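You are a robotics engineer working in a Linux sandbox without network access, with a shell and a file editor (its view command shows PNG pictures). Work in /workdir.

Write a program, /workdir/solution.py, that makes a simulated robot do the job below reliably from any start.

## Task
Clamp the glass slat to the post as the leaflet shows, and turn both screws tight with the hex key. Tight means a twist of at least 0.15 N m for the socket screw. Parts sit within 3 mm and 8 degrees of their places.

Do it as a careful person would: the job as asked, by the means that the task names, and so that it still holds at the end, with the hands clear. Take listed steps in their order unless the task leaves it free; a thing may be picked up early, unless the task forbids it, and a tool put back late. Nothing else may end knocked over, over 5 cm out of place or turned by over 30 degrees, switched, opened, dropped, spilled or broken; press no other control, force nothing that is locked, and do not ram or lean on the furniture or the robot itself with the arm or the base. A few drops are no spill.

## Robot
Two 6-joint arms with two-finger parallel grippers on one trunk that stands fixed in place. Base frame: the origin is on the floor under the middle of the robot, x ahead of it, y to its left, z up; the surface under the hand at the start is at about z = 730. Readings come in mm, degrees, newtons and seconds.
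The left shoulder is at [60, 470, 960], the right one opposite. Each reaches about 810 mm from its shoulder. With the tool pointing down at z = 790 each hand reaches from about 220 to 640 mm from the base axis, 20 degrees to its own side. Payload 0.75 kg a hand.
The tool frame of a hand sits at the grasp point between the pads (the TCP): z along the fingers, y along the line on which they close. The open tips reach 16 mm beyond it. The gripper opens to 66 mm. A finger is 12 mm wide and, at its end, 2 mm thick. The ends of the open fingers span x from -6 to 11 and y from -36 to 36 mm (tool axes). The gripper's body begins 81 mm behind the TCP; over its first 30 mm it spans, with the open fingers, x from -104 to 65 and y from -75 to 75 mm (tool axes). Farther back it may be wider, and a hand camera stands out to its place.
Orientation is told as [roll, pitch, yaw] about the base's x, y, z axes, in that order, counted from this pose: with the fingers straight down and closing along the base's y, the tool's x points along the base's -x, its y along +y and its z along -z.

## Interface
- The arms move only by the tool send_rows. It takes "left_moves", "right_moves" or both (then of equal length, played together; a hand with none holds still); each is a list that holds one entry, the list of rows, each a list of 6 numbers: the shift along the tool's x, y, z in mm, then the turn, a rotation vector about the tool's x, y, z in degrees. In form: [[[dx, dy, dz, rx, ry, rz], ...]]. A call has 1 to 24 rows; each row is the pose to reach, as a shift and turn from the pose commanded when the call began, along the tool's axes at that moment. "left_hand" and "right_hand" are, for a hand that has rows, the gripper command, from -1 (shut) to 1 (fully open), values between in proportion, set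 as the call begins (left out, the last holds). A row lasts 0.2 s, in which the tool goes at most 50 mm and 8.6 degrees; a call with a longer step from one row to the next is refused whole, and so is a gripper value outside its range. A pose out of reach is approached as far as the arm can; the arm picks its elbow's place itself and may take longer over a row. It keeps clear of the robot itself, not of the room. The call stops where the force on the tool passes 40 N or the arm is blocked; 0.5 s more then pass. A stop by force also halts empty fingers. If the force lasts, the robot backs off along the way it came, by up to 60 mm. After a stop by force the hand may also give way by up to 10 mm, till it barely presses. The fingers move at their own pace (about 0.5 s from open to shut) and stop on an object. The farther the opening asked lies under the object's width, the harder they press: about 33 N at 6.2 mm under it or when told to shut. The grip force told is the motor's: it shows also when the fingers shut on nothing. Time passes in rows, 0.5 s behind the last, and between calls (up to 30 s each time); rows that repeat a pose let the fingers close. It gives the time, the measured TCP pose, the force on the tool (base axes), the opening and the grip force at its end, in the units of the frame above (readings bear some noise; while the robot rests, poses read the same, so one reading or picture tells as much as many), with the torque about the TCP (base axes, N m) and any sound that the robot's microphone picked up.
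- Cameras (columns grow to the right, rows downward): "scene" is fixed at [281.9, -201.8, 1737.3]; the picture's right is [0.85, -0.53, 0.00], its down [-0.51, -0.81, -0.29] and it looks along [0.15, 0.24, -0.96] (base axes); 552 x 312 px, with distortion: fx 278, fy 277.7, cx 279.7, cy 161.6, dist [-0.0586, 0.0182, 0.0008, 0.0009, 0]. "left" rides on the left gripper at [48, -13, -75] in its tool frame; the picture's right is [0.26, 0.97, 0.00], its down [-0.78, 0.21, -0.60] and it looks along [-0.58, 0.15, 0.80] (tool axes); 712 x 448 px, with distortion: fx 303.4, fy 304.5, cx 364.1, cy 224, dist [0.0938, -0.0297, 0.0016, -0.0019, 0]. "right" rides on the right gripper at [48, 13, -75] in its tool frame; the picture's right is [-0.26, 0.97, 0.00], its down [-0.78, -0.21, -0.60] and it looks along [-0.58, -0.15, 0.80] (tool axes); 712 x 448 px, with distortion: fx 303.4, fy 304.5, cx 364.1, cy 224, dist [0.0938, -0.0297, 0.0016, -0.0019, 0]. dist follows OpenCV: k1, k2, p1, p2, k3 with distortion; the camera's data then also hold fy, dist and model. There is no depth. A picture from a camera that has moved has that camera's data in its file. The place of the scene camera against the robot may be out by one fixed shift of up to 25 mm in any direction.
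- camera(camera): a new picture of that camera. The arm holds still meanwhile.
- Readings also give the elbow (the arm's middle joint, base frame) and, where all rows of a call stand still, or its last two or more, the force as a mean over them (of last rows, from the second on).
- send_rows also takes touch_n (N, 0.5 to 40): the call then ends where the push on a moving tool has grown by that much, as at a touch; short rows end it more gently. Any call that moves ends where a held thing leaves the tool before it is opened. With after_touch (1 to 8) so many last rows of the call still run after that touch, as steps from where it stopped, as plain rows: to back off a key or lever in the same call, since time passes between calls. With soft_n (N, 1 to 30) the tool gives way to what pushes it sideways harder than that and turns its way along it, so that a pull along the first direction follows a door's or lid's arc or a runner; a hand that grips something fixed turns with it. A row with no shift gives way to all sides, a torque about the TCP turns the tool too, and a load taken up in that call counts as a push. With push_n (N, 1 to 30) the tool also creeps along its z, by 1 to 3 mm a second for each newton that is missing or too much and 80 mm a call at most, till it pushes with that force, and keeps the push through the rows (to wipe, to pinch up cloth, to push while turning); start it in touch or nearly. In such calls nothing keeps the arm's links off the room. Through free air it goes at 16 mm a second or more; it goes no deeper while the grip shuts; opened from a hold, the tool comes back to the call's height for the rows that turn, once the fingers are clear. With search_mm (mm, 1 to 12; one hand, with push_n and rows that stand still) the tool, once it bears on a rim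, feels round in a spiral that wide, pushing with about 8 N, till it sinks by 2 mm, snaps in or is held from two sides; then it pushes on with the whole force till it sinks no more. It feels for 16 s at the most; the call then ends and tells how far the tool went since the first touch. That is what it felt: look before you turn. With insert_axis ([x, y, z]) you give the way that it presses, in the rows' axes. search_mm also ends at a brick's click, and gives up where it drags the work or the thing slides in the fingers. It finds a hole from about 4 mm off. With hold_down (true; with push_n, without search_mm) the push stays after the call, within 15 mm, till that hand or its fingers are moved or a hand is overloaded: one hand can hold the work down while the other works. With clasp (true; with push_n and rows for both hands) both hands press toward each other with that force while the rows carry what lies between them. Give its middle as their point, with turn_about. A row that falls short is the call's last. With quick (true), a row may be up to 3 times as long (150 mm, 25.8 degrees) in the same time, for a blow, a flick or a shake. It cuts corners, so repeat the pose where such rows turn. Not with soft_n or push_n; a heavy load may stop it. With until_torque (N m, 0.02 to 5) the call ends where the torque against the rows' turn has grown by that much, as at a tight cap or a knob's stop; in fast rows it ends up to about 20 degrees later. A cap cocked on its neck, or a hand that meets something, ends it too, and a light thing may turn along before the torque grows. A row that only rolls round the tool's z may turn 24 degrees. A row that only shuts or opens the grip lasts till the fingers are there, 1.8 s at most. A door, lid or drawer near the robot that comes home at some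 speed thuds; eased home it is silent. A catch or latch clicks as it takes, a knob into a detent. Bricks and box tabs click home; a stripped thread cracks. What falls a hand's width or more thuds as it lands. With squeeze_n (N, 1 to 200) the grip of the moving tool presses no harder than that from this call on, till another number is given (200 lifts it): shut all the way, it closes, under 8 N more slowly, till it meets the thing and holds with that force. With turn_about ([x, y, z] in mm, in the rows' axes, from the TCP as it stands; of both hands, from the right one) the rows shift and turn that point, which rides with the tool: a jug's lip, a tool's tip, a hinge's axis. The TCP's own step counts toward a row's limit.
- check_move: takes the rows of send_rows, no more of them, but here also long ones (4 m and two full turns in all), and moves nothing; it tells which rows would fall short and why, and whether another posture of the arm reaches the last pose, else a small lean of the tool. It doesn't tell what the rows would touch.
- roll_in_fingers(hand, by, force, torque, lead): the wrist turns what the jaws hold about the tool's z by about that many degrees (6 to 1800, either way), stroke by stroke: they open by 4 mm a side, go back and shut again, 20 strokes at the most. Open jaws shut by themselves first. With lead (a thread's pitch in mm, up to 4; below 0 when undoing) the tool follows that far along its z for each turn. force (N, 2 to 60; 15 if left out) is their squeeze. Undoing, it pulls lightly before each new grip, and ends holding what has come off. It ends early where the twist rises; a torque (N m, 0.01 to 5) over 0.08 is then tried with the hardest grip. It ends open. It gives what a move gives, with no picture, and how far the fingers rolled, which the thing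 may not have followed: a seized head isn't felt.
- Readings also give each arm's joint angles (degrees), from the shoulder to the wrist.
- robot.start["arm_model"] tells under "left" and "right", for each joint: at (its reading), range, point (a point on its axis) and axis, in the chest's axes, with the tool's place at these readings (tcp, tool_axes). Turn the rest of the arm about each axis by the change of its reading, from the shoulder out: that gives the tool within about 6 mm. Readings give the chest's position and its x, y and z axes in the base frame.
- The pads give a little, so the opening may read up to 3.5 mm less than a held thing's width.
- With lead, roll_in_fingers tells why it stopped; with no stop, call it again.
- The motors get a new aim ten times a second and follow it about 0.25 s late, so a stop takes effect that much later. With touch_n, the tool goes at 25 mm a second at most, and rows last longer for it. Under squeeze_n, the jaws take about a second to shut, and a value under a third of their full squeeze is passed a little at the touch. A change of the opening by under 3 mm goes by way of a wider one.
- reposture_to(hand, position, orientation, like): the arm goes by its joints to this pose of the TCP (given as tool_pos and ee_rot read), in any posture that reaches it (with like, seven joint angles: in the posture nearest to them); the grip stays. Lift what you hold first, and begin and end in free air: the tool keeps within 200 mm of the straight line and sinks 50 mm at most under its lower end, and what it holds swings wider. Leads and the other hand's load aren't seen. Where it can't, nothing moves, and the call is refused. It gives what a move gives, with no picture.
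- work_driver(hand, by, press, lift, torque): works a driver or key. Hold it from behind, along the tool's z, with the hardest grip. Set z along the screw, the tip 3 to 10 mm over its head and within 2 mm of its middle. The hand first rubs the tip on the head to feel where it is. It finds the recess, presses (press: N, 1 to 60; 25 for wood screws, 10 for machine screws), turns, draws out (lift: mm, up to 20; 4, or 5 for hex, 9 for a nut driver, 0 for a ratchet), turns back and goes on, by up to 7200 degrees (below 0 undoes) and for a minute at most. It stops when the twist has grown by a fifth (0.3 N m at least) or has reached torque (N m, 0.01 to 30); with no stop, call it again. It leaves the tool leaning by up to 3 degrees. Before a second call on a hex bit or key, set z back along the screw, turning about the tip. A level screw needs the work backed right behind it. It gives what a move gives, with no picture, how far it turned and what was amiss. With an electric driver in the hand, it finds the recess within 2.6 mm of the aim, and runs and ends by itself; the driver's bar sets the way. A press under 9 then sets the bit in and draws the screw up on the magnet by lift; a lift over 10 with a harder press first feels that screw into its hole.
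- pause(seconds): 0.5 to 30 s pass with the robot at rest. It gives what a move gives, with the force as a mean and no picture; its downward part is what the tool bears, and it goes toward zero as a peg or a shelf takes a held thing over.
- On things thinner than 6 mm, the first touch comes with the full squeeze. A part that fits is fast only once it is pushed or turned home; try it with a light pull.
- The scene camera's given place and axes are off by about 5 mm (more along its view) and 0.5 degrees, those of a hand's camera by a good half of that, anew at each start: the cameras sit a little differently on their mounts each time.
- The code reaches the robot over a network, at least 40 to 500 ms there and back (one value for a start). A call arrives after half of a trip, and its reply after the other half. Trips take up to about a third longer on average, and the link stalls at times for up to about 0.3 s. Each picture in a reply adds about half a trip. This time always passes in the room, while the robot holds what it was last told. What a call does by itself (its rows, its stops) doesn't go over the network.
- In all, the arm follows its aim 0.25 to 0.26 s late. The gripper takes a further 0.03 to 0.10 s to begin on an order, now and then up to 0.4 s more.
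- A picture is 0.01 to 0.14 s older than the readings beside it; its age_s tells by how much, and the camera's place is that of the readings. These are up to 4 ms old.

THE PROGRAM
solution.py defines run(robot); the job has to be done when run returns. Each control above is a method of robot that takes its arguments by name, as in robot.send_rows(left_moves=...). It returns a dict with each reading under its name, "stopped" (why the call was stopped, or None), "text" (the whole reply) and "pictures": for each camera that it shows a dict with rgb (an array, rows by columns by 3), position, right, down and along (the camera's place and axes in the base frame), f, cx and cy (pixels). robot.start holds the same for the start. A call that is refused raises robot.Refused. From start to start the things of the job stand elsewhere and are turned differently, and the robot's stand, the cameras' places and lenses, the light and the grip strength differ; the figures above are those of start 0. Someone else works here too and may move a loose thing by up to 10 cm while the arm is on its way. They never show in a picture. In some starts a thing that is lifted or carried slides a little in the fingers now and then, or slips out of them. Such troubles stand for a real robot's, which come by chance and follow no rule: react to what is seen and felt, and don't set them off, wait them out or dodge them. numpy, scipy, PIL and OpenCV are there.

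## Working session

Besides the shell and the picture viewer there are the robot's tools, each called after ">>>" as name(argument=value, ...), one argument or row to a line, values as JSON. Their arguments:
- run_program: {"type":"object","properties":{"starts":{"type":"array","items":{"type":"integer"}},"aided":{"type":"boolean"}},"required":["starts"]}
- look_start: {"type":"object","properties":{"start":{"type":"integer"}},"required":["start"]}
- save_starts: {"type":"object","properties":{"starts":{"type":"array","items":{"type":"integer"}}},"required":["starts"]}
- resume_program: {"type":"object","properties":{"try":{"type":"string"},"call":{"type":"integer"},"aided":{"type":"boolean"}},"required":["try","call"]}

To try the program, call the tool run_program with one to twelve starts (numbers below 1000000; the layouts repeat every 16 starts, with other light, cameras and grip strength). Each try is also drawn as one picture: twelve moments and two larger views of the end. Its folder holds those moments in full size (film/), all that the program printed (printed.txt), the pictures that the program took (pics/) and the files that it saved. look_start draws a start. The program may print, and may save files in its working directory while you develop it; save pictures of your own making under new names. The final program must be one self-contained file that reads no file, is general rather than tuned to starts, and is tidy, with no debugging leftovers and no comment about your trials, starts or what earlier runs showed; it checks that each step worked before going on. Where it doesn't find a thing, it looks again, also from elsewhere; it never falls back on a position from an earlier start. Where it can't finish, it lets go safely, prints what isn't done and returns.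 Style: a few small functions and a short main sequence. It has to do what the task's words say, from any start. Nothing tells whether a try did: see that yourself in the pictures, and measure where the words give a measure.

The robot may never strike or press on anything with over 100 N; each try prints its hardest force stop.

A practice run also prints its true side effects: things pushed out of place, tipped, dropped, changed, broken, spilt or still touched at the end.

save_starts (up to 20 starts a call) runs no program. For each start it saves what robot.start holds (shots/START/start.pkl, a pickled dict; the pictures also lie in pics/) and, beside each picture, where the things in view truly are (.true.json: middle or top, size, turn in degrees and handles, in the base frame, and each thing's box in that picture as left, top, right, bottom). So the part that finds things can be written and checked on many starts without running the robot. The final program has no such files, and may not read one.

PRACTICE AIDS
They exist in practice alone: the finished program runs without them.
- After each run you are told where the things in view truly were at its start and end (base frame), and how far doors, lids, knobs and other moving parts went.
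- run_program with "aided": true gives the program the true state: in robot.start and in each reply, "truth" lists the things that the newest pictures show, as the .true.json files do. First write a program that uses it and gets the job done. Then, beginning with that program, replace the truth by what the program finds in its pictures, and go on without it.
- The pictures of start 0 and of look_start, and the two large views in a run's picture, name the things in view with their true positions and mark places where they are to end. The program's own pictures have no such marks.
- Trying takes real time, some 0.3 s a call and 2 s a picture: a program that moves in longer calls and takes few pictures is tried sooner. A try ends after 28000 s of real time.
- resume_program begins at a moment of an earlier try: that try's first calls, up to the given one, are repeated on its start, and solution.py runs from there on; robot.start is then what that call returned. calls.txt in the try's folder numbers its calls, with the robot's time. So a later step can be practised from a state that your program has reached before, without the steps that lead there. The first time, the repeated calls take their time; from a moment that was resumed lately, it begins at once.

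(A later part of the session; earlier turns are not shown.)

```bash
cd /workdir; cat src/f_things.py
```

```text
from e_bench import *

# ---------------------------------------------------------------- the things on the bench, and finding them


class Thing:
    """haunts: where to look first, from the jig. grips: (point for the fingertips, hand's yaw, width), in the thing's
    frame. period: the turn after which it looks the same (0: round). level: its height over the board as laid out.
    sure: the share of its edges that proves it. weight: in N."""

    def __init__(self, name, shape, colour, haunts=(), grips=(), period=360, level=0.0, sure=0.55, weight=0.0, rest=pose()):
        self.name, self.shape, self.colour, self.haunts, self.grips = name, shape, colour, haunts, grips
        self.period, self.level, self.sure, self.weight, self.rest = period, level, sure, weight, rest
        self.place = self.origin = None
        self.misses = 0                                     # how often a grip on it has failed
        self.rocks = {KEY: 0.07, COVER: 4}.get(shape, 1)    # how well the hand's camera tells its tilt in the hand
        self.rise = 2.5 if shape in (PAD, COVER) else 0.12  # the same for its height

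    @property
    def middle(self):
        return carry(self.place, self.shape.middle)

    @property
    def fallen(self):
        return tilt_of(self.place) > 60

    @property
    def slack(self):
        """How much wider than the thing the fingers come down."""
        return 11 if self.fallen else 18

    def turned(self, T):
        """The poses in which the thing is just as it is at T; one that has fallen may be stood up in any turn."""
        if tilt_of(T) > 60:
            return [T, T @ pose((0, 0, 25), turn(X, 180))][:1 + (self.shape is PIN)]
        return [T @ flat(0, 0, 0, yaw) for yaw in range(0, 360, 15 if self.fallen else self.period or 15)]

    def rests(self, spot, step, lying=False):
        """The poses in which it can stand, or else lie, with its middle over the spot."""
        rest, period = (LYING[self.shape][0], 360) if lying else (self.rest, self.period or 1)
        rest = moved(rest, -carry(rest, self.shape.middle) * (1, 1, 0))
        return [flat(*spot, yaw) @ rest for yaw in range(0, period, step)]

    def grasps(self, leans):
        """The tool's poses, in the thing's frame, that take it as it lies now, each with the width of the grip."""
        rest, grips = pose(), self.grips
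        if self.fallen:
            rest, grips = LYING[self.shape]
            grips = [grip for x, yaw, width in grips for grip in around((x, 0, 1.2), width, (yaw, yaw + 180))]
        return [(inv(rest) @ hand_at(point + (0, 0, 4.5 * abs(np.sin(np.radians(lean)))), yaw, lean), width)
                for point, yaw, width in grips for lean in leans]

    def doubt(self, shift, askew=False):
        """The spread of its pose, where it lies and is known to within shift."""
        rise, tilt = (4, 8) if askew else (self.rise, 0.05)
        return spread(shift, shift, rise, tilt, tilt, min(6, 100 * shift / self.shape.radius))


ACROSS = (90, 270)


def around(point, width, yaws=(0, 180)):
    return [(np.array(point, float), yaw, width) for yaw in yaws]


class Bench:
    def __init__(self, robot):
        self.robot, self.arms = robot, [Arm(robot, "left"), Arm(robot, "right")]
        self.left, self.right = self.arms
        self.left.other, self.right.other = self.right, self.left
        self.gauge = self.key_turn = None
        self.home = self.board = None                       # the jig's pose at the start, and the same riding on the board
        right = [(-170, -190), (-170, -330), (-170, -40), (-110, -260), (-230, -260), (-190, -110), (-60, -350)]
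        left = [(70, 270), (50, 380), (-110, 380), (110, 330), (-40, 300), (120, 220), (-190, 390)]
        self.jig = Thing("jig", JIG, is_reddish, [(0, 0)], sure=0.5)
        self.rack = Thing("rack", RACK, is_wood, [(-196, -266)],
                          [grip for y in range(-50, 51, 25) for grip in around((0, y, 2.5), 28, ACROSS)], 180)
        self.ridges = [Thing("ridge", RIDGE, is_wood, [(x, 315)], around((0, 0, 0), 36) + around((0, 0, 0), 8, ACROSS), 180)
                       for x in (-67, 21)]
        self.rests = Thing("rests", RESTS, is_wood, [(0, 0)])
        self.stand = Thing("key's stand", STAND, is_wood, [(-10, -250)], period=90, sure=0.45)
        self.key = Thing("key", KEY, is_yellow, [(-10, -250)], around((0, -TIP[0], 87), 18, [90]), 180, sure=0.45, weight=0.5)
        self.post = Thing("post", POST, is_grey, [(-165, -10), (-165, -70), (-165, 50)], around((0, 0, 14), 40, ACROSS), weight=8)
        self.glass = Thing("glass", GLASS, is_green, [(-125, 215)],
                           around((0, 0, -1), 58, ACROSS) + around((0, 0, 1.5), 58, ACROSS), 360, 12, 0.5, 2.4)
        self.pins = [Thing("pin", PIN, is_yellow, right, around((0, 0, 12), 8, [0]), 0, sure=0.68) for _ in CLAMPS]
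        self.screws = [Thing("screw", SCREW, is_dark, right, around((0, 0, 24.5), 13, [0]), 0, sure=0.65) for _ in CLAMPS]
        self.pads = [Thing("pad", PAD, is_dark, [(-160, 315)], around((0, 0, 1.8), 40, [0]), 180, 8, 0.7) for _ in CLAMPS]
        self.covers = [Thing("cover", COVER, is_grey, left, around((-8, 0, 7), 44) + around((-16.5, 0, 7), 57, ACROSS),
                             sure=0.5, weight=1, rest=pose((0, 0, 1.7), turn(Y, -7.4))) for _ in CLAMPS]
        self.things = [self.jig, self.rests, self.rack, *self.ridges, self.stand, self.key, self.post, self.glass,
                       *self.pins, *self.screws, *self.pads, *self.covers]

    def besides(self, *things):
        return [other for other in self.things if other.place is not None and other not in things]

    def shift(self, motion, *but):
        """Note that the board has moved so, with all that is on it."""
        for thing in self.besides(*but):
            if self.ground(thing.middle) == BOARD:
                thing.place = motion @ thing.place
        self.board = motion @ self.board

    def ground(self, point):
        """The height of what lies under the point: the board, the table or the floor."""
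        (x, y, _), (ahead, aside, _) = (carry(inv(frame), point) for frame in (self.board, self.home))
        return BOARD if -270 < x < 130 and abs(y) < 430 else TABLE if ahead > -270 and aside < 610 else 0

    def buried(self, point, thing, margin=0.0):
        """Whether the point is in the ground or in some other thing, or within margin beside one."""
        return point[2] < self.ground(point) or any(other.shape.holds(other.place, point, margin) for other in self.besides(thing))

    def vacant(self, thing, T):
        """Whether the thing could be at T, for all that is known of the others."""
        middle, hosts = carry(T, thing.shape.middle), {KEY: self.stand, STAND: self.key, SCREW: self.rack}
        core = np.vstack([middle, middle + 0.7 * (carry(T, thing.shape.skin) - middle)])
        return not any(other.shape.holds(other.place, core) or np.linalg.norm(other.middle - middle) < 12 * (other.shape is thing.shape)
                       for other in self.besides(thing, hosts.get(thing.shape), self.rests, *self.ridges))

    def screens(self, thing):
        """What may hide the thing."""
        return [(other.shape, other.place) for other in self.besides(thing)]

    def crowd(self, *things):
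        """Points on all known things but these."""
        return np.vstack([carry(other.place, other.shape.points) for other in self.besides(*things)])

    # ------------------------------------------------------------ moving clear of things

    def clearance(self, tool, opening, points, load=None, gap=0):
        """How far the hand, and a load (shape, pose in the hand), stay from the points and from the board."""
        x, y, z = carry(inv(tool), points).T
        back, y = TIP[2] - z, abs(y)
        parts = [(-back, back - 100, -1.2 - 0.36 * back - x, x - 8.5 - 0.2 * back, y - opening / 2 - 2.3 - 0.42 * back, gap / 2 - y),
                 (96 - back, back - 200, -104 - x, x - 65, y - 75), (68 - back, back - 130, 20 - x, x - 76, y - 38)]
        corners = [(-104, 75, -81), (-104, -75, -81), (65, 75, -81), (65, -75, -81), (76, 38, -53), (76, -38, -53)]
        least = min(min(np.max(part, 0).min() for part in parts), carry(tool, corners)[:, 2].min() - BOARD)
        if load:
            shape, held = load
            inside = abs(carry(inv(tool @ held), points) - shape.middle) - (shape.high - shape.low) / 2
            least = min(least, inside.max(1).min())
        return least

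    def travel(self, arm, goal, opening=None):
        """Go to goal, with the other hand out of the way."""
        if not arm.other.cargo:
            self.park(arm.other)
        self.hop(arm, goal, opening)

    def park(self, arm):
        if np.linalg.norm(arm.miss(parking(arm))[:3]) > 60:
            self.hop(arm, parking(arm))

    def hop(self, arm, goal, opening=None):
        """Go up, across at a height that clears everything, and down to goal."""
        start, thing, points = arm.tool, arm.cargo, self.crowd(arm.cargo)
        first, last = arm.q, arm.solve(goal)
        hang = carry(start, TIP)[2] - carry(thing.place, thing.shape.points)[:, 2].min() if thing else 0
        for level in np.arange(BOARD + 50 + hang, 1000, 15):
            a, b = (moved(T, (0, 0, max(0, level - carry(T, TIP)[2]))) for T in (start, goal))
            way = [pose(a[:3, 3] + share * (b - a)[:3, 3], arm.place(first + share * (last - first))[:3, :3])
                   for share in np.linspace(0, 1, 20)]
            if min(self.clearance(T, 66, points, thing and (thing.shape, arm.held)) for T in way) > (26 if thing else 18):
                break
        pace = 28 - 2 * arm.load[2] if thing else 45
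        if a[2, 3] > start[2, 3] + 3:
            arm.move(a, pace=pace / 2)
        arm.move(b, b, goal, pace=pace, opening=opening)

    # ------------------------------------------------------------ looking

    def behold(self, point, distance, number=0, arms=None):
        """A view of the point from the arm that is nearer; each number gives another side."""
        points = self.crowd()
        for arm in sorted(arms or self.arms, key=lambda arm: np.linalg.norm(point - arm.shoulder)):
            bearing = np.degrees(np.arctan2(*(point - arm.shoulder)[1::-1]))
            for back in range(0, 200, 25):
                stand = vantage(arm, point, distance + back, bearing * 0.6 + (0, 40, -40, 80, -80)[number % 5], 8)
                if stand is not None and self.clearance(stand, 66, points) > 20:
                    self.travel(arm, stand, opening=66)
                    return arm.look()
        return None

    def judge(self, view, thing, guess, doubt, start=None, reaches=(8, 6, 4, 3, 2, 2)):
        """The thing's pose near guess, and how well the view bears it out."""
        T, share = view.fit(thing.shape, guess, doubt, self.screens(thing), reaches, start)
        skin = carry(T, thing.shape.skin)
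        skin = view.project(skin[view.open_to(skin, self.screens(thing))])
        skin = skin[view.shows(skin)]
        coloured = len(skin) == 0 or view.sample(np.float32(view.tint(thing.colour)), skin).mean() > 0.3
        return T, share * coloured

    def locate(self, view, thing, guess, shift):
        """The same for a thing that lies as at guess but for about shift, tried from many starts."""
        doubt = thing.doubt(shift)
        starts = [moved(guess, offset) for offset in square(1.5 * shift + 1.5, 1.5 + thing.shape.radius / 50 + shift / 3)]
        starts.append(view.sweep(thing.shape, guess, self.screens(thing), 6 * shift))
        ray = unit(carry(guess, thing.shape.middle) - view.camera[:3, 3])
        starts += [moved(starts[-1], depth * ray) for depth in (-9, -4.5, 4.5, 9) if thing.rise > 1]
        fits = [view.fit(thing.shape, guess, doubt, self.screens(thing), (5, 3, 2), start) for start in starts]
        start = max(fits, key=lambda fit: fit[1] - 0.01 * np.sum((fit[0] - guess)[:2, 3] ** 2) / shift ** 2)[0]
        return self.judge(view, thing, guess, doubt, start, (4, 3, 2, 2))

    def guesses(self, view, thing, middle, reach, level, lying):
        """A dozen distinct rough poses in which the thing could rest at that level."""
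        rests, found = thing.rests((0, 0, level), int(np.clip(500 / thing.shape.radius, 4, 12)), lying), []
        for guess in view.scan(thing.shape, rests, middle, reach, view.tint(thing.colour)):
            skin, foot = carry(guess, thing.shape.skin), np.r_[carry(guess, thing.shape.middle)[:2], level]
            borne = level == BOARD + thing.level > BOARD or self.buried(foot - Z, thing, thing.shape.radius / 3)
            if borne and level >= self.ground(foot) and self.vacant(thing, guess) and all(
                    np.linalg.norm(skin - carry(T, thing.shape.skin), axis=1).max() > 9 for T in found):
                found.append(guess)
            if len(found) == 12:
                break
        return found

    def recognise(self, view, thing, middle, reach, stances, decoys=()):
        """The best pose for the thing that the view offers near middle, and its merit; stances: (level, lying)."""
        best, reaches = (None, 0.0), (9, 7, 5, 4, 3, 2, 2)[2 * (thing.shape.radius < 60):]
        if view is None:
            return best
        others = self.screens(thing)
        view = view.without([(SLAB, self.board), *others])
        for level, lying in stances:
            for guess in self.guesses(view, thing, middle, reach, level, lying):
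                for askew in (False, True)[:1 + (thing.shape is COVER or len(stances) > 1 and bool(lying or thing.period))]:
                    T, merit = self.judge(view, thing, guess, thing.doubt(6, askew), reaches=reaches)
                    shown = view.open_to(view.edges_of(thing.shape, T)[0], others, 3).sum()
                    shown /= max(1, len(view.edges_of(thing.shape, T, through=True)[0]))
                    merit -= 0.08 * askew + 0.02 * max(0, abs(T[2, 3] - guess[2, 3]) - 4)
                    merit -= 0.1 * sum(np.linalg.norm(carry(T, thing.shape.middle) - decoy) < 15 for decoy in decoys)
                    best = max(best, (T, merit * min(1, shown / 0.6)), key=lambda one: one[1])
        return best

    def search(self, thing, spots, stances):
        """Look for the thing at the spots in turn, and from nearer by where it seems to be; tell whether it is found."""
        last, decoys = thing.place, []
        for number, spot in enumerate(spots):
            side = sum(np.allclose(spot, earlier) for earlier in spots[:number])
            far = self.behold(spot, 240 + thing.shape.radius * 0.6, side)
            T, merit = self.recognise(far, thing, spot, 150, stances, decoys)
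            dbg("find", thing.name, number, merit, None if T is None else T[:3, 3]); far and snap(far, [] if T is None else [(thing.shape, T)])  #DBG
            if merit > thing.sure - 0.12:
                thing.place = T
                decoys.append(thing.middle)
                near = self.behold(thing.middle, 150 + thing.shape.radius, side + 1 + number % 2)
                T, merit = self.recognise(near, thing, thing.middle, 0 if thing.period == 0 else 60, stances)
                dbg("  close", merit, None if T is None else (T[:3, 3], round(yaw_of(T)), round(tilt_of(T)), self.locate(far, thing, T, 2)[1])); near and snap(near, [] if T is None else [(thing.shape, T)])  #DBG
                if merit > thing.sure and self.locate(far, thing, T, 2)[1] > thing.sure - 0.15:
                    thing.place = T
                    return True
                thing.place = last
        return False

    def haunts(self, thing):
        return [carry(self.board, (x, y, 15)) for x, y in thing.haunts] * 2

    def spot(self, thing):
        """Look for the thing where and as it is laid out; tell whether it is there."""
        return self.search(thing, self.haunts(thing), [(BOARD + thing.level, False)])

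    def find(self, thing):
        """Look for the thing however it lies: where it was last, where it belongs, and then all over the board and beyond."""
        levels, spots = {BOARD + thing.level, TABLE, BOARD, BOARD + 18}, self.haunts(thing)
        if thing.place is None:
            spots[:0] = [carry(self.home, (150, y, 0)) for y in (270, 370) * 2 if thing.shape is COVER]
        elif self.refit(self.behold(thing.middle, 150 + thing.shape.radius, 1), thing, 3, thing.sure - 0.15):
            return
        else:
            levels |= {BOARD + top for top in (28, 38, 42, 58) if self.post.shape.gap(self.post.place, thing.middle[None]) < 40}
            spots[:0] = [np.r_[thing.middle[:2], BOARD + 15]] * 3
        spots += [carry(self.board, (x, y, 15)) for x in (-190, 0, 170) for y in (0, -170, 170, -340, 340)]
        if not self.search(thing, spots, [(level, lying) for level in levels for lying in {False, thing.shape in LYING}]):
            raise Trouble(f"the {thing.name} is not to be found")

    def refit(self, view, thing, shift, least=0.37):
        """Update the pose of a thing that should be within about shift of its place; tell whether it is."""
        if view is None:
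            return False
        T, merit = self.locate(view, thing, thing.place, shift)
        dbg("refit", thing.name, merit, twist(thing.place, T)[[0, 1, 2, 5]]); snap(view, [(thing.shape, T, self.screens(thing))])  #DBG
        if merit > least:
            thing.place = T
        return merit > least
```

```bash
cd /workdir; cat src/g_handle.py
```

```text
from f_things import *

# ---------------------------------------------------------------- picking up and putting down

STEEP = (33, 36, 39)                                        # leans at which to take a fallen thing, so as to stand it up


def raised(T, height):
    return moved(T, (0, 0, height))


def ease(bench, arm, tool, width, more, points):
    """A cost for this pose of the hand: infinite where it is out of reach or runs into something."""
    strain = arm.strain(tool)
    room = bench.clearance(tool, min(66, width + more), points, gap=width) if strain < 0 else 0
    return np.inf if room < 1.5 else 0.5 * max(0, strain + 25) + 3 * max(0, 10 - room) + 0.03 * abs(arm.solve(tool)[5])


def plan(bench, arm, thing, goals, leans=(0, 8, -8, 16, -16, 24, -24)):
    """The best (pose of the thing, tool pose in its frame, the one of the goals to set it at, width of the grip), or None."""
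    points, options = bench.crowd(thing), [(np.inf,)]
    for number, (grip, width) in enumerate(thing.grasps(leans)):
        if any(bench.buried(carry(thing.place @ grip, TIP + (0, side * (width / 2 + 3), 0.5)), thing) for side in (-1, 1)):
            continue
        first, last = (min(((ease(bench, arm, T @ grip, width, more, points), T) for T in places), key=lambda one: one[0])
                       for places, more in ((thing.turned(thing.place), thing.slack), (goals, 6)))
        lean = 180 - tilt_of(last[1] @ grip)
        if lean < 60:
            options.append((first[0] + last[0] + lean + number / 10, first[1], grip, last[1], width))
    return min(options, key=lambda one: one[0])[1:] or None


def home_in(arm, goal, across=1.2, along=1.5, spot=TIP, tries=5, degrees=1.5):
    """Correct until the tool's spot is that near its goal."""
    for attempt in range(tries + 3):
        miss = arm.miss(goal, spot)
        worst = max(np.hypot(*miss[:2]) / across, abs(miss[2]) / along, np.linalg.norm(miss[3:]) / degrees)
        if worst < 1 or attempt >= tries and np.hypot(*miss[:2]) < 2 * across:
            return
        arm.shift(0.85 * arm.correction(goal, spot, np.array([across, across, along, *[degrees] * 3]) / 3), 3)


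def reach_for(bench, arm, thing, grip, width):
    """Bring the open fingers down around the thing, following it by sight."""
    opening = min(66, width + thing.slack)
    tall = carry(thing.place, thing.shape.points)[:, 2].max() - carry(thing.place @ grip, TIP)[2]
    bench.travel(arm, raised(thing.place @ grip, tall + 40), opening=opening)
    for shift, height in ((3, tall + 8), (1.2, 1)):
        if not bench.refit(arm.look(), thing, shift, max(0.33, thing.sure - 0.2)):
            raise Mishap(f"the {thing.name} is not where it was")
        if height == 1:
            home_in(arm, raised(thing.place @ grip, tall + 5), min(2.5, (opening - width) / 6), 3)
        arm.move(raised(thing.place @ grip, height), pace=8 if height > 1 else 4)
    home_in(arm, thing.place @ grip, *((0.8, 1.3, TIP, 7, 0.7) if thing.shape is KEY else (1.5, 1.3)))
    if thing.fallen or thing.shape is RIDGE:                # so low that the fingertips have to be on the board
        arm.anchor()
        bear_down(arm, 0.5)
    dbg("reach", thing.name, arm.miss(thing.place @ grip))  #DBG


def close_on(arm, thing, width):
    arm.grip(0, squeeze_n=12)
    arm.grip(0, squeeze_n=200)
    dbg("  width", arm.width, width)  #DBG
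    if not width - 4.5 < arm.width < width + 2.5:
        raise Mishap(f"the {thing.name} is not in the hand")
    arm.hold(thing, thing.place)
    arm.span = arm.width


def sight_held(arm, view, shift, shifts, slides, slack=0.0):
    """Fit the held thing from starts that far along the fingers' width, and slid that far out of them."""
    thing, across = arm.cargo, arm.tool[:3, 1]
    tips = flat(*carry(arm.tool, TIP), np.degrees(np.arctan2(-across[0], across[1])))
    free, fits = thing.rise > 1, []
    doubt = shift, 0.3, max(thing.rise, slack), 0.4 * min(1, thing.rocks), max(0.7, 2 * slack / (1 + free)) * thing.rocks, 0.6
    for slid in slides:
        guess = raised(thing.place, -slid)
        starts = [tips @ pose((x, 0, z), turn(Y, pitch)) @ inv(tips) @ guess for x in shifts
                  for z in (0, -3.5, 3.5)[:1 + 2 * free] for pitch in (0, -6, 6)[:1 + 2 * (thing.shape is COVER)]]
        fits.append(view.best_fit(thing.shape, guess, swing(guess, tips, *doubt), starts, (), (12, 8, 6, 4, 3, 2, 2)[not free:]))
    return max(fits, key=lambda fit: fit[1])


def take(bench, arm, thing, grip, width, rise=25, leeway=2.5):
    """Pick the thing up, gripping it anew where it sits farther than leeway from its place in the hand."""
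    reach_for(bench, arm, thing, grip, width)
    thing.origin = thing.place
    for attempt in range(3):
        close_on(arm, thing, width)
        arm.held[1, 3] = inv(grip)[1, 3]                    # the fingers centre it, and turn a fallen one their way
        if thing.fallen:
            arm.held = moved(inv(grip), inv(grip)[:3, :3] @ (inv(arm.held)[:3, 3] - grip[:3, 3]) * (-1, 0, -1))
        thing.place, view = arm.tool @ arm.held, arm.look()
        T, merit = sight_held(arm, view, 1.2, (0, -1.5, 1.5, -3, 3), [0])
        dbg("  gripped", merit, twist(arm.held, inv(arm.tool) @ T), (inv(arm.tool) @ T - inv(grip))[:3, 3]); snap(view, [(thing.shape, T)])  #DBG
        arm.hold(thing, T)
        if attempt == 2 or thing.fallen or abs((arm.held - inv(grip))[0, 3]) < leeway:
            break
        arm.cargo = None
        arm.grip(min(66, width + 12))
        home_in(arm, thing.place @ grip, 0.6 * leeway, 1.3)
    arm.load, goal = thing.weight * Z, raised(arm.tool, rise)
    for _ in range(3):
        arm.move(goal, pace=6)
        dbg("  lift", arm.miss(goal))  #DBG
        if arm.miss(goal)[2] < 10:
            return
    raise Mishap(f"the {thing.name} does not come up")


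def check_hold(bench, arm, view, shift=0.3):
    """See how the thing sits in the hand now: much as before, unless it has plainly slid or turned."""
    thing = arm.cargo
    if arm.width < arm.span - 3:
        raise Mishap(f"the {thing.name} has left the hand")
    T, merit = sight_held(arm, view, shift, [0], range(0, 25, 8 if thing.rise > 1 else 4), 2)
    fits = [sight_held(arm, view, shift, (0, -2, 2)[:1 + 2 * (thing.rise > 1)], [0]), (T, merit - 0.08)]
    T, merit = max(fits, key=lambda fit: fit[1])
    dbg("hold", thing.name, fits[0][1], merit, arm.width, twist(arm.held, inv(arm.tool) @ T)); snap(view, [(thing.shape, T), (POST, bench.post.place, bench.screens(bench.post))], "h")  #DBG
    if merit > 0.3:
        arm.hold(thing, T)


def let_go(bench, arm, rise=45):
    """Take the strain off the arm, open the fingers as far as there is room and draw them off upward."""
    points, arm.cargo, arm.load = bench.crowd(arm.cargo), None, 0 * Z
    arm.send([arm.q] * 2)
    arm.slacken()
    openings = [min(66, arm.width + more) for more in (26, 18, 12)]
    arm.grip(next((opening for opening in openings if bench.clearance(arm.tool, opening, points, gap=arm.width) > 1), min(66, arm.width + 8)))
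    dbg("  open", arm.width, arm.force, arm.tool[:3, 3])  #DBG
    goal = raised(arm.tool, rise)
    arm.move(goal, pace=5)
    dbg("  off", arm.miss(goal))  #DBG


def bear_down(arm, degrees):
    """Lower the hand by the shoulder alone, which presses without sliding."""
    arm.shift(degrees * SHOULDER, 4)


def wiggle(arm, tool, spot, radius, rock=0.0):
    """With the wrist, spiral the held spot out and in again round its goal, rocking it a little about the vertical."""
    steer = np.linalg.pinv(arm.slopes(arm.q, carry(arm.tool, spot))[[0, 1, 5], 3:])
    angles = np.arange(1, 23) * np.pi / 4
    sweep = np.c_[np.cos(angles), np.sin(angles), 0.3 * np.sin(1.6 * angles)] * abs(np.sin(angles / 5.5))[:, None] ** 0.7
    centre = arm.miss(tool, spot)[[0, 1, 5]].clip(-3, 3)
    arm.send([arm.aim + np.r_[0, 0, 0, steer @ (centre + radius * one)] + ROLL * rock * np.sin(angle * 4 / 11)
              for one, angle in zip(sweep, angles)])
    arm.heading[3:] = 0


def feel_in(arm, tool, spot, mouth, rock=0.0):
    """From just over a mouth that high above the tool's goal, press lightly and wiggle; give how deep the thing went."""
    hover = raised(tool, mouth + 2)
    drift = arm.slopes(arm.q, carry(tool, spot))[:3, 1]
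    hover = moved(hover, drift * (1, 1, 0) * 2 / drift[2])
    arm.move(hover, pace=3)
    home_in(arm, hover, 0.9, 1.5, spot, 3, 0.8)
    dbg("  hover", arm.miss(hover, spot))  #DBG
    bear_down(arm, 1.0 + 0.13 * arm.load[2] + 0.12 * -arm.miss(hover, spot)[2])
    for radius in (2.2, 3.2, 4.4, 0):
        dbg("  feel", radius, arm.miss(raised(tool, mouth), spot), arm.force)  #DBG
        depth = arm.miss(raised(tool, mouth), spot)[2]
        if depth > 0.6 * min(mouth, 8) or not radius:
            return depth
        wiggle(arm, tool, spot, radius, rock)
        if depth > 1.2:
            bear_down(arm, 0.3)


def push_home(arm, tool, spot):
    """Follow the thing down to its seat; give the height that is left."""
    for _ in range(4):
        left = -arm.miss(tool, spot)[2]
        arm.send(arm.route(raised(tool, max(0, left - 8)), pace=2))
        bear_down(arm, 0.6)
        dbg("  home", arm.miss(tool, spot), arm.force)  #DBG
        if -arm.miss(tool, spot)[2] < 0.8 or left + arm.miss(tool, spot)[2] < 0.5:
            break
    return -arm.miss(tool, spot)[2]


def present(bench, arm, base, where, height, aside=0.0, doubt=0.3):
    """Bring the held thing that high over its place (where, in the base's frame), looking at both on the way;
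    give the tool's pose that will set it there."""
    def tool(height):
        return base.place @ flat(aside, 0, height) @ where @ inv(arm.held)

    bench.travel(arm, tool(height + 22))
    for last in (False, True):
        view = arm.look()
        check_hold(bench, arm, view, doubt)
        bench.refit(view, base, 1)
        if not last:
            arm.move(tool(height), pace=6)
    return base.place @ where @ inv(arm.held)


def seat(bench, arm, base, where, mouth):
    """Bring the held thing to its place on the base, in through a mouth that high."""
    thing = arm.cargo
    for attempt in range(4):
        tool = present(bench, arm, base, where, *((24, -5) if thing.shape is COVER else (mouth + 10, 0)), 1.5 if attempt else 0.3)
        spot = arm.held[:3, 3]
        if thing.shape is COVER:                            # down beside the post's tube first
            arm.move(moved(tool, base.place[:3, :3] @ (-5, 0, 10)), pace=4)
        depth = feel_in(arm, tool, spot, mouth)
        if depth > min(2.5, mouth / 2) and push_home(arm, tool, spot) < np.clip(0.4 * mouth, 2, 5):
            return
        if thing.period == 0 and depth <= 2.5:
            arm.hold(thing, raised(thing.place, depth))
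        arm.move(raised(arm.tool, mouth + 10 + arm.miss(tool)[2]), pace=4)
    raise Mishap(f"the {thing.name} does not go in")


def set_down(bench, arm, goal):
    """Stand the held thing at goal, on something flat, and let go."""
    bench.travel(arm, raised(goal @ inv(arm.held), 30))
    check_hold(bench, arm, arm.look(), 1.5)
    tool, spot = goal @ inv(arm.held), arm.held[:3, 3]
    arm.move(raised(tool, 3), pace=4)
    home_in(arm, raised(tool, 3), 2, 1.5, spot, 4)
    push_home(arm, tool, spot)
    let_go(bench, arm)


def put_back(bench, arm):
    """Return the held thing to where it was taken from, and the key to its stand."""
    thing = arm.cargo
    if thing is bench.key and tilt_of(thing.origin) < 60:
        bench.stand.place = flat(*thing.origin[:3, 3], yaw_of(bench.stand.place))
        thing.origin = flat(*thing.origin[:3, 3], yaw_of(thing.origin) + wrap(yaw_of(bench.board) + bench.key_turn - yaw_of(thing.origin), 180))
        seat(bench, arm, bench.stand, inv(bench.stand.place) @ thing.origin, 45)
        let_go(bench, arm, 70)
    else:
        set_down(bench, arm, thing.origin)


def empty_hands(bench):
    """Put back what a hand still carries, and draw the hands off the work."""
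    for arm in bench.arms:
        for attempt in range(4):
            try:
                if arm.cargo and arm.cargo.origin is not None and arm.width > arm.span - 3 and attempt < 3:
                    put_back(bench, arm)
                elif arm.cargo or carry(arm.tool, TIP)[2] < BOARD + 120:
                    let_go(bench, arm, 60)
                break
            except Mishap:
                dbg("MISHAP in recovery")  #DBG
                continue


def persist(bench, thing, step, *args):
    """Do a step with a thing; after a mishap, let go, find the thing again and start over."""
    for attempt in range(6):
        try:
            if attempt or thing.place is None:
                bench.find(thing)
            return step(bench, thing, *args)
        except Mishap as mishap:
            dbg("MISHAP", mishap)  #DBG
            reason = mishap
            empty_hands(bench)
    raise Trouble(str(reason))


def free_places(bench, arm, thing, motion):
    """Poses for the thing on a free part of the board that will be handy for the left hand after the motion."""
    spots = [carry(bench.board, (x, y, 0)) for x in range(-230, 91, 20) for y in range(-370, 381, 20)]
    spots = [spot for spot in spots if 330 < np.linalg.norm((carry(motion, spot) - bench.left.shoulder)[:2]) < 550 and all(
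        other.shape.gap(other.place, spot[None]) > min(60, thing.shape.radius) + 22 for other in bench.besides(thing))]
    spots.sort(key=lambda spot: np.linalg.norm(spot - thing.middle) + np.linalg.norm(spot - arm.shoulder))
    if not thing.fallen:
        return [T for spot in spots[:9:2] for T in thing.rests(spot, 30)]
    points, (grip, width) = bench.crowd(thing), thing.grasps([STEEP[1]])[0]         # a leaning hand has to take it from there
    costs = [(ease(bench, bench.left, T @ grip, width, 40, points), T) for spot in spots[:150:3] for T in thing.rests(spot, 30, True)]
    return [T for cost, T in sorted(costs, key=lambda one: one[0])[:12] if cost < np.inf]


def relocate(bench, thing, motion=pose()):
    """Move the thing to where it is easier to take; a fallen pin is stood on top of the post if it can be."""
    for arm, stand_up in [(bench.left, True)] * (thing.fallen and thing.shape is PIN) + [(arm, False) for arm in bench.arms]:
        if stand_up:
            goals, leans = [T for y in (90, 0) for T in thing.turned(bench.post.place @ flat(0, y, 40))], STEEP
        else:
            goals, leans = free_places(bench, arm, thing, motion), range(-48, 49, 4)
        way = goals and plan(bench, arm, thing, goals, leans)
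        if way:
            thing.place, grip, goal, width = way
            take(bench, arm, thing, grip, width)
            return set_down(bench, arm, goal)
    raise Trouble(f"no grip serves to move the {thing.name}")
```

```bash
cd /workdir; cat src/h_board.py src/i_job.py
```

```text
from g_handle import *

# ---------------------------------------------------------------- sliding the board


def station(bench):
    """The jig's pose, with the least slide of the board, at which the left hand reaches all from straight above."""
    for y in range(250, 420, 5):
        goal = flat(502, y, BOARD)
        if bench.left.strain(hand_at(carry(goal @ inv(bench.board), bench.stand.place[:3, 3]) + (0, 0, 138), 0)) < -12:
            return goal
    raise Trouble("there is no place for the board within reach")


def board_hold(bench, arm, holds, motion):
    """The handiest (fixed part of the board, grip, width) by which to make the motion, or None."""
    options = [(np.inf, None)]
    for hold in holds:
        points = bench.crowd(hold)
        for point, yaw, width in hold.grips:
            for lean in (0, 10, 20):
                grip = hand_at(point, yaw, lean)
                if arm.strain(motion @ hold.place @ grip) < -5:
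                    cost = ease(bench, arm, hold.place @ grip, width, 18, points) + lean - width / 2 + 40 * hold.misses
                    options.append((cost, (hold, grip, width)))
    return min(options, key=lambda one: one[0])[1]


def shortfalls(arms, goals):
    """The level shifts of both hands, at the distance that the board keeps them, that best meet their goals."""
    misses = np.array([arm.miss(goal)[:3] for arm, goal in zip(arms, goals)]) * (1, 1, 0)
    apart = unit((goals[0] - goals[1])[:3, 3] * (1, 1, 0))
    return misses - np.outer((misses - misses.mean(0)) @ apart, apart)


def haul(arms, ends):
    """Pull both hands, which hold the board, to their ends, too gently to tip the pins that stand on it."""
    way = unit(shortfalls(arms, ends).sum(0))
    arms[0].load, arms[1].load = 10 * way - 3 * Z, 13 * way
    for stretch in (30, 60, *[105] * 9):
        misses = shortfalls(arms, ends)
        rest = misses.mean(0) @ way
        dbg("slide", *misses, [arm.load for arm in arms], [arm.width for arm in arms], [arm.force for arm in arms])  #DBG
        if rest < 2 or any(arm.width < arm.span - 3 for arm in arms):
            return
        share = min(stretch, rest - 20) / rest if rest > 40 else 1
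        goals = [moved(end, share * miss - arm.miss(end)[:3] * (1, 1, 0)) for arm, end, miss in zip(arms, ends, misses)]
        try:
            drive({arm: arm.route(goal, pace=5) for arm, goal in zip(arms, goals)}, pace=6)
        except Mishap:
            continue
        excess = (0.6 * arms[0].force - 0.4 * arms[1].force) @ way * way       # of the left hand, on its low ridge
        for arm, miss, press in zip(arms, shortfalls(arms, goals), (5, 2)):
            arm.load = arm.load + 0.6 * miss + 0.7 * arm.sign * excess + 0.6 * (arm.force[2] - press) * Z


def legs(bench, motion):
    """The motion in stages: a short one gets a run-up, and the board first draws back from under a cover on its edge."""
    start, end = bench.jig.place[:3, 3], (motion @ bench.jig.place)[:3, 3]
    if np.linalg.norm(end - start) < 30:
        return [flat(0, 40 * np.sign(150 - end[1]), 0) @ motion, motion]
    if end[0] < start[0] - 30 and any(cover.place is None or carry(inv(bench.board), cover.middle)[0] > 122
                                      for cover in bench.covers):
        return [flat(end[0] - start[0], 0, 0), motion]
    return [motion]


def between_hands(bench):
    """A level frame midway between the fingertips of both hands."""
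    left, right = (carry(arm.tool, TIP) for arm in bench.arms)
    return flat(*(left + right)[:2] / 2, 0, np.degrees(np.arctan2(*(left - right)[1::-1])))


def drag_board(bench, motion):
    """Take hold of the board with both hands and move it so."""
    for arm, holds in zip(bench.arms, (bench.ridges, [bench.rack])):
        way = board_hold(bench, arm, holds, motion)
        if way is None:
            raise Trouble(f"the {arm.side} hand finds no hold on the board")
        way[0].misses += 1
        reach_for(bench, arm, *way)
        close_on(arm, way[0], way[2])
        way[0].misses -= 1
    before, places = between_hands(bench), [arm.cargo.place for arm in bench.arms]
    for ends in [[leg @ arm.tool for arm in bench.arms] for leg in legs(bench, motion)]:
        haul(bench.arms, ends)
    motion = between_hands(bench) @ inv(before)
    bench.shift(motion)
    for arm, place in zip(bench.arms, places):
        arm.hold(arm.cargo, motion @ place)


def slide_board(bench, goal, leeway):
    """Slide the board, with all that is on it, until the jig is within leeway of goal."""
    for _ in range(5):
        try:
            drag_board(bench, goal @ inv(bench.jig.place))
        except Mishap:
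            dbg("MISHAP in the slide")  #DBG
            pass
        empty_hands(bench)
        reckoned = bench.jig.place
        for number in (0, 1):
            if not bench.refit(bench.behold(bench.jig.place[:3, 3], 280, number), bench.jig, 4):
                bench.find(bench.jig)
        bench.shift(bench.jig.place @ inv(reckoned), bench.jig)
        dbg("slid", twist(bench.jig.place, goal))  #DBG
        if np.linalg.norm(twist(bench.jig.place, goal) * (1, 1, 0, 0, 0, 2)) < leeway:
            return
    if np.linalg.norm(twist(bench.jig.place, goal)[:2]) > 20:
        raise Trouble("the board does not slide")


def bring_near(bench):
    """Clear a hold on the board of covers, and slide the board before the left arm."""
    goal = station(bench)
    motion = goal @ inv(bench.jig.place)
    for cover in sorted(set(bench.covers) & set(bench.besides()), key=lambda cover: np.linalg.norm((cover.place - bench.ridges[0].place)[:3, 3])):
        if not board_hold(bench, bench.left, bench.ridges, motion):
            persist(bench, cover, relocate, motion)
    slide_board(bench, goal, 14)
    bench.gauge.jigs.append(bench.jig.place)
    bench.gauge.look_round(bench.left, Gauge.NEAR)
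    dbg("regauged", twist(bench.jig.place, bench.gauge.jigs[-1]), twist(bench.home, bench.gauge.jigs[0]), bench.left.error)  #DBG
    bench.shift(bench.gauge.jigs[-1] @ inv(bench.jig.place))
    bench.home = bench.gauge.jigs[0]


def slide_home(bench):
    slide_board(bench, bench.home, 4)
    for arm in bench.arms:
        bench.park(arm)
from h_board import *

# ---------------------------------------------------------------- the steps of the leaflet

STROKE = 152                                                # degrees either way that the last joint is turned
TIGHT = 0.3                                                 # N m as read: well over what the task asks


def survey(bench):
    """Gauge the arms by the jig, and find all the things, the tall ones first."""
    bench.gauge = calibrate(bench.robot, bench.arms)
    bench.home = bench.board = bench.jig.place = bench.gauge.jigs[0]
    for fitting in (bench.rests, *bench.ridges):
        fitting.place = bench.board @ flat(*fitting.haunts[0], 0)
    for thing in (bench.stand, bench.key, bench.rack, bench.post, *bench.pins, *bench.screws, bench.glass, *bench.pads):
        if not bench.spot(thing):
            bench.find(thing)
    for cover in bench.covers:                              # one that hangs over the edge is found once the board is gone
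        bench.spot(cover)
    bench.key_turn = yaw_of(inv(bench.board) @ bench.key.place)


def sits_at(thing, goal):
    """Whether the thing is at goal, or at a pose that is the same for it."""
    misses = [carry(T, thing.shape.skin) - carry(goal, thing.shape.skin) for T in thing.turned(thing.place)]
    return any(np.hypot(*miss[:, :2].T).max() < 6 and abs(miss[:, 2].mean()) < 2.5 for miss in misses)


def screw_hole(bench, screw, height):
    """The place that high in the hole for this screw, in the post's frame."""
    return flat(-33, 62 * np.sign(carry(inv(bench.post.place), screw.place[:3, 3])[1]), height)


def find_thread(bench, arm):
    """Wiggle the held screw, and its cover with it, until its end sinks into the mouth of the thread."""
    spot = arm.held[:3, 3]
    tool = moved(arm.tool, (bench.post.place @ screw_hole(bench, arm.cargo, 20) - arm.cargo.place)[:3, 3])
    for radius in (1.6, 2.4, 3.2):
        bear_down(arm, 0.3)
        wiggle(arm, tool, spot, radius)
        dbg("  thread", arm.miss(tool, spot)[:3], arm.force)  #DBG
        if arm.miss(tool, spot)[2] > 1.5:
            return


def confirm(bench, arm, thing, base, where):
    """Look, from up to three sides, whether the thing has stayed at its place on the base."""
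    for number in range(3):
        view = bench.behold(thing.place[:3, 3], 150 + thing.shape.radius, number, [arm]) if number else arm.look()
        bench.refit(view, base, 1.5)
        thing.place = base.place @ where
        if bench.refit(view, thing, 1.5, 0.33) and sits_at(thing, base.place @ where):
            dbg("fitted", thing.name, twist(base.place @ where, thing.place))  #DBG
            return
    raise Mishap(f"the {thing.name} is not at its place")


def fit_part(bench, thing, base, where, mouth, arm=None):
    """Take the thing and seat it on the base, in through a mouth that high."""
    arm = arm or bench.left
    if sits_at(thing, base.place @ where):
        return
    way = plan(bench, arm, thing, thing.turned(base.place @ where), *[STEEP] * thing.fallen)
    if way is None:
        relocate(bench, thing)
        raise Mishap(f"no grip serves to fit the {thing.name}")
    thing.place, grip, goal, width = way
    where = inv(base.place) @ goal
    take(bench, arm, thing, grip, width)
    seat(bench, arm, base, where, mouth)
    if thing.shape is COVER:
        home_in(arm, base.place @ where @ inv(arm.held), 0.7, 3, arm.held[:3, 3], 4, 1)
    if base.shape is COVER:
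        find_thread(bench, arm)
        base, where = bench.post, screw_hole(bench, thing, 18.7)
    let_go(bench, arm, 70 if thing is bench.key else 45)
    confirm(bench, arm, thing, base, where)


def stow(bench, screw, hole):
    """Stand the screw in the rack, where it cannot tip over when the board moves."""
    where = flat(0, hole * np.sign(bench.rack.place[1, 1]), 0)
    if not screw.fallen and plan(bench, bench.right, screw, screw.turned(bench.rack.place @ where)):
        fit_part(bench, screw, bench.rack, where, 11, bench.right)


def wound_back(bench, arm, where, held, angle):
    """The place on the post turned so that, with the held pose there, the arm's last joint is at -angle."""
    return where @ flat(0, 0, 0, angle + arm.solve(bench.post.place @ where @ inv(held))[5])


def run_down(bench, screw, stir):
    """Spin the screw most of the way down with a light grip; with stir, wiggle it first."""
    arm, spot = bench.left, TIP * (0.25, 0, 1)
    grip = hand_at((0, 0, 0), 0, spot=spot)
    where = wound_back(bench, arm, screw_hole(bench, screw, 43), inv(grip), STROKE) @ grip
    bench.travel(arm, raised(bench.post.place @ where, 35), opening=26)
    bench.refit(arm.look(), bench.post, 1)
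    tool = bench.post.place @ where
    for stroke in range(4):
        if abs(arm.miss(tool, spot)[2]) > 5:
            arm.move(raised(tool, 14), pace=8)
            home_in(arm, raised(tool, 14), 1.5, 2, spot)
            arm.move(tool, pace=3)
        home_in(arm, tool, 1, 1.3, spot, 5, 3)
        arm.grip(0, squeeze_n=5)
        if stroke == 0 and arm.width < 8:
            raise Mishap("the screw is not in its hole")
        try:
            if stir and stroke < 2:
                wiggle(arm, tool, spot, 2.5)
            arm.roll(STROKE)
            dbg("  rolled", arm.miss(tool, spot)[:3], arm.width, arm.torque)  #DBG
            arm.grip(26)
        except Mishap:                                      # the fingers have slid off the head
            arm.move(raised(arm.tool, 16), pace=4, opening=26)
        if stroke < 3:
            arm.roll(-STROKE)
    screw.place = bench.post.place @ screw_hole(bench, screw, 16.3)
    arm.move(raised(arm.tool, 40), pace=5)


def fit_screw(bench, screw, cover, stir=False):
    if not sits_at(screw, bench.post.place @ screw_hole(bench, screw, 16.3)):
        fit_part(bench, screw, cover, pose(), 20)
    run_down(bench, screw, stir)


def turn_home(arm):
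    """Turn the key on as far as the hand can, and by small steps once it bites; tell whether the screw is tight."""
    try:
        arm.roll(STROKE, 8, until_torque=0.12)
        return False
    except Mishap as stop:
        if "torque" not in str(stop):
            raise
    bear_down(arm, 0.6)
    while arm.q[5] < STROKE + 8 and arm.torque < TIGHT and arm.aim[5] - arm.q[5] < 6:
        arm.roll(arm.aim[5] + 3.5, 2)
        dbg("  t", arm.q[5], arm.aim[5] - arm.q[5], arm.torque, arm.width)  #DBG
    return arm.torque >= TIGHT


def draw_out(arm):
    """Take the twist off the key and lift it out of the screw; where it sticks, go down again and rock it."""
    inside = arm.tool[2, 3]
    for rock in (0, -3, 6, -6):
        for _ in range(6):
            if arm.torque > -0.02:
                arm.roll(min(arm.aim[5], arm.q[5] + 1) - 2, 2)
                dbg("  ease", arm.q[5], arm.torque)  #DBG
        arm.roll(arm.aim[5] + rock, 2)
        arm.move(raised(arm.tool, 16), pace=3)
        dbg("  out", arm.tool[2, 3] - inside, arm.force)  #DBG
        if arm.force[2] > -7:
            return
        arm.move(raised(arm.tool, inside - arm.tool[2, 3]), pace=3)
    raise Mishap("the key sticks in the screw")


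def turn_screw(bench, arm, screw):
    """Set the held key in the screw and turn it, stroke by stroke; tell whether it has come tight."""
    for attempt in range(8):
        if attempt % 3 == 0:
            where = wound_back(bench, arm, screw_hole(bench, screw, 42.5), arm.held, STROKE - 28)
            tool, spot = present(bench, arm, bench.post, where, 15), arm.held[:3, 3]
        tight = False
        if feel_in(arm, tool, spot, 5.5, 28) > 1.5:
            bear_down(arm, 0.4)
            tight = turn_home(arm)
        draw_out(arm)
        if tight:
            return True
        arm.roll(28 - STROKE)
    return False


def tighten(bench, key, loose):
    """Turn the loose screws with the key, strike those off that come tight, and put it back."""
    arm = bench.left
    if key.fallen:
        fit_part(bench, key, bench.stand, pose(), 45)
    if not loose and sits_at(key, flat(*bench.stand.place[:3, 3], yaw_of(bench.board) + bench.key_turn)):
        return
    way = plan(bench, arm, key, [bench.screws[0].place @ flat(0, 0, 34, yaw) for yaw in range(0, 360, 15)], [0])
    if way is None:
        raise Trouble("no grip serves to take the key")
    key.place, grip, _, width = way
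    take(bench, arm, key, grip, width, 60, 1.8)
    for screw in list(loose):
        if turn_screw(bench, arm, screw):
            loose.remove(screw)
    put_back(bench, arm)
    confirm(bench, arm, key, bench.stand, inv(bench.stand.place) @ key.origin)


def tighten_all(bench):
    """Turn both screws tight; one that will not take is started anew by hand."""
    loose = list(bench.screws)
    for attempt in range(3):
        for screw in loose * (attempt > 0):
            persist(bench, screw, fit_screw, bench.covers[bench.screws.index(screw)], True)
        persist(bench, bench.key, tighten, loose)
        if not loose:
            return
    raise Trouble("a screw does not come tight")


def steps(bench):
    """The job as a list of (what, function, its further arguments)."""
    def fit(what, things, base, x, ys, z, mouth):
        return [(what, persist, thing, fit_part, base, flat(x, y, z), mouth) for thing, y in zip(things, ys)]

    return [("find the parts", survey),
            *[("stow a screw", persist, screw, stow, hole) for screw, hole in zip(bench.screws, HOLES)],
            ("bring the board within reach", bring_near),
            *fit("set the post in the jig", [bench.post], bench.jig, 45, [0], 18, 11),
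            *fit("put in a pin", bench.pins, bench.post, -62, CLAMPS, 2.5, 7.5),
            *fit("lay a pad", bench.pads, bench.post, -62, CLAMPS, 10, 17.5),
            *fit("lay the glass", [bench.glass], bench.post, -76.5, [0], 16, 11.5),
            *fit("lay a cover", bench.covers, bench.post, -33, CLAMPS, 20, 3.5),
            *[("put in a screw", persist, screw, fit_screw, cover) for screw, cover in zip(bench.screws, bench.covers)],
            ("turn the screws tight and put the key back", tighten_all),
            ("slide the board back", slide_home)]


def run(robot):
    bench = Bench(robot)
    todo = steps(bench)
    try:
        while todo:
            _, step, *arguments = todo[0]
            step(bench, *arguments)
            todo.pop(0)
    except (Trouble, robot.Refused) as trouble:
        print(f"Stopped: {trouble}. Not done: {'; '.join(what for what, *_ in todo)}.")
        if bench.board is not None:
            empty_hands(bench)
```

```bash
cd /workdir; cat tmp/dry.py; time python3 tmp/dry.py 0 1 2 3 4 5 6 7 8 9 10 11 12 13 14 15 2>&1 | cut -c1-260
```

```text
import sys,pickle,time; sys.path[:0]=['/workdir/tmp','/workdir/src']
from layouts import truth
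from i_job import *
import g_handle,h_board,i_job
np.set_printoptions(suppress=True,precision=0,linewidth=200)
class R: pass
def make(s):
    r=R(); r.start=pickle.load(open(f'/workdir/shots/{s}/start.pkl','rb')); b=Bench(r); T=truth(s)
    by=lambda n:[t for t in T if n in t['name']]
    j=by('jig')[0]; b.home=b.board=b.jig.place=flat(*j['centre'][:2],BOARD,j['yaw']+90)
    for t in (*b.ridges,b.rack,b.stand,b.rests): t.place=b.board@flat(*t.haunts[0],0)
    k=by('hex key')[0]; b.key.place=flat(*k['centre'][:2],BOARD,k['yaw']+90)
    p=by('clamp post')[0]; b.post.place=flat(*p['centre'][:2],BOARD,p['yaw']+90)@flat(29,0,0)
    g=by('glass')[0]; b.glass.place=flat(*g['centre'][:2],BOARD+12,g['yaw']+90)
    for th,t in zip(b.pins,by('safety pin')): th.place=flat(*t['centre'][:2],BOARD)
    for th,t in zip(b.screws,by('screw')): th.place=flat(*t['centre'][:2],BOARD)
    for th,t in zip(b.pads,by('rubber pad')): th.place=flat(*t['centre'][:2],BOARD+8,t['yaw']+90)
    for th,t in zip(b.covers,by('cover')): th.place=flat(*t['centre'][:2],t['centre'][2]-9,t['yaw']+90)@flat(16.5,0,0)@th.rest
    b.gauge=R(); b.gauge.jigs=[b.home]; b.gauge.look_round=lambda *a:0; b.surveyed=True
    return b
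def lean(grip): return round(tilt_of(grip@pose((0,0,0),DOWN)))
if __name__=='__main__':
  def take(b,arm,th,grip,w,*a): out.append(f'take({arm.side[0]},{th.name},{th.place[:2,3]},lean {lean(grip)} w{w})'); arm.cargo=th
  def set_down(b,arm,goal): out.append(f'->{goal[:2,3]}'); arm.cargo.place=goal; arm.cargo=None
  g_handle.take=take; g_handle.set_down=set_down
  def slide_board(b,goal,l):
    m=goal@inv(b.jig.place)
    for arm,holds in zip(b.arms,(b.ridges,[b.rack])):
        w=board_hold(b,arm,holds,m); out.append(f'{arm.side[0]}:{w and lean(w[1])}')
    b.shift(m); out.append(f'jig{goal[:2,3]}')
  h_board.slide_board=slide_board
  for s in map(int,sys.argv[1:]):
    b=make(s); out=[]; t0=time.time()
    if any(t.place is None for t in b.things): print(s,'missing',[t.name for t in b.things if t.place is None]); continue
    try:
        for sc,h in zip(b.screws,HOLES):
            way=plan(b,b.right,sc,sc.turned(b.rack.place@flat(0,h,0))); out.append('stow:%s'%(way and lean(way[1])))
            if way: sc.place=way[2]
        bring_near(b)
        for c in b.covers:
            if b.ground(c.place[:3,3])==TABLE and b.ground(carry(c.place,c.shape.middle))==TABLE: c.place[2,3]=TABLE+1.7
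        for what,f,th,*a in steps(b)[4:14]:
            _,base,where,mouth=a if len(a)==4 else (0,a[1],pose(),20)
            way=plan(b,b.left,th,th.turned(base.place@where))
            if way is None: relocate(b,th); way=plan(b,b.left,th,th.turned(base.place@where))
            if way is None: out.append('NONE:'+th.name+str(th.place[:2,3])); th.place=base.place@where
            else:
                if lean(way[1]): out.append(f'{th.name}:{lean(way[1])}')
                th.place=way[2]
        way=plan(b,b.left,b.key,[b.screws[0].place@flat(0,0,34,y) for y in range(0,360,15)],[0]); out.append('key' if way else 'NOKEY')
        slide_board(b,b.home,5)
    except Trouble as e: out.append('TROUBLE '+str(e))
    print(s,*out,round(time.time()-t0,1),flush=True)
0 stow:0 stow:0 l:0 r:0 jig[502. 365.] pad:16 key l:0 r:0 jig[533.  10.] 2.7
1 stow:0 stow:0 l:0 r:0 jig[502. 365.] cover:8 key l:0 r:0 jig[533. -40.] 2.3
2 stow:0 stow:0 l:0 r:0 jig[502. 365.] key l:0 r:0 jig[533. -40.] 2.2
Traceback (most recent call last):
  File "/workdir/tmp/dry.py", line 45, in <module>
    if way is None: relocate(b,th); way=plan(b,b.left,th,th.turned(base.place@where))
                    ~~~~~~~~^^^^^^
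  File "/workdir/src/g_handle.py", line 285, in relocate
    for arm, stand_up in [(bench.left, True)] * (thing.fallen and thing.shape is PIN) + [(arm, False) for arm in bench.arms]:
                         ~~~~~~~~~~~~~~~~~~~~~^~~~~~~~~~~~~~~~~~~~~~~~~~~~~~~~~~~~~~~
TypeError: can't multiply sequence by non-int of type 'numpy.bool'
real	0m12.041s
user	0m10.663s
sys	0m0.156s
```

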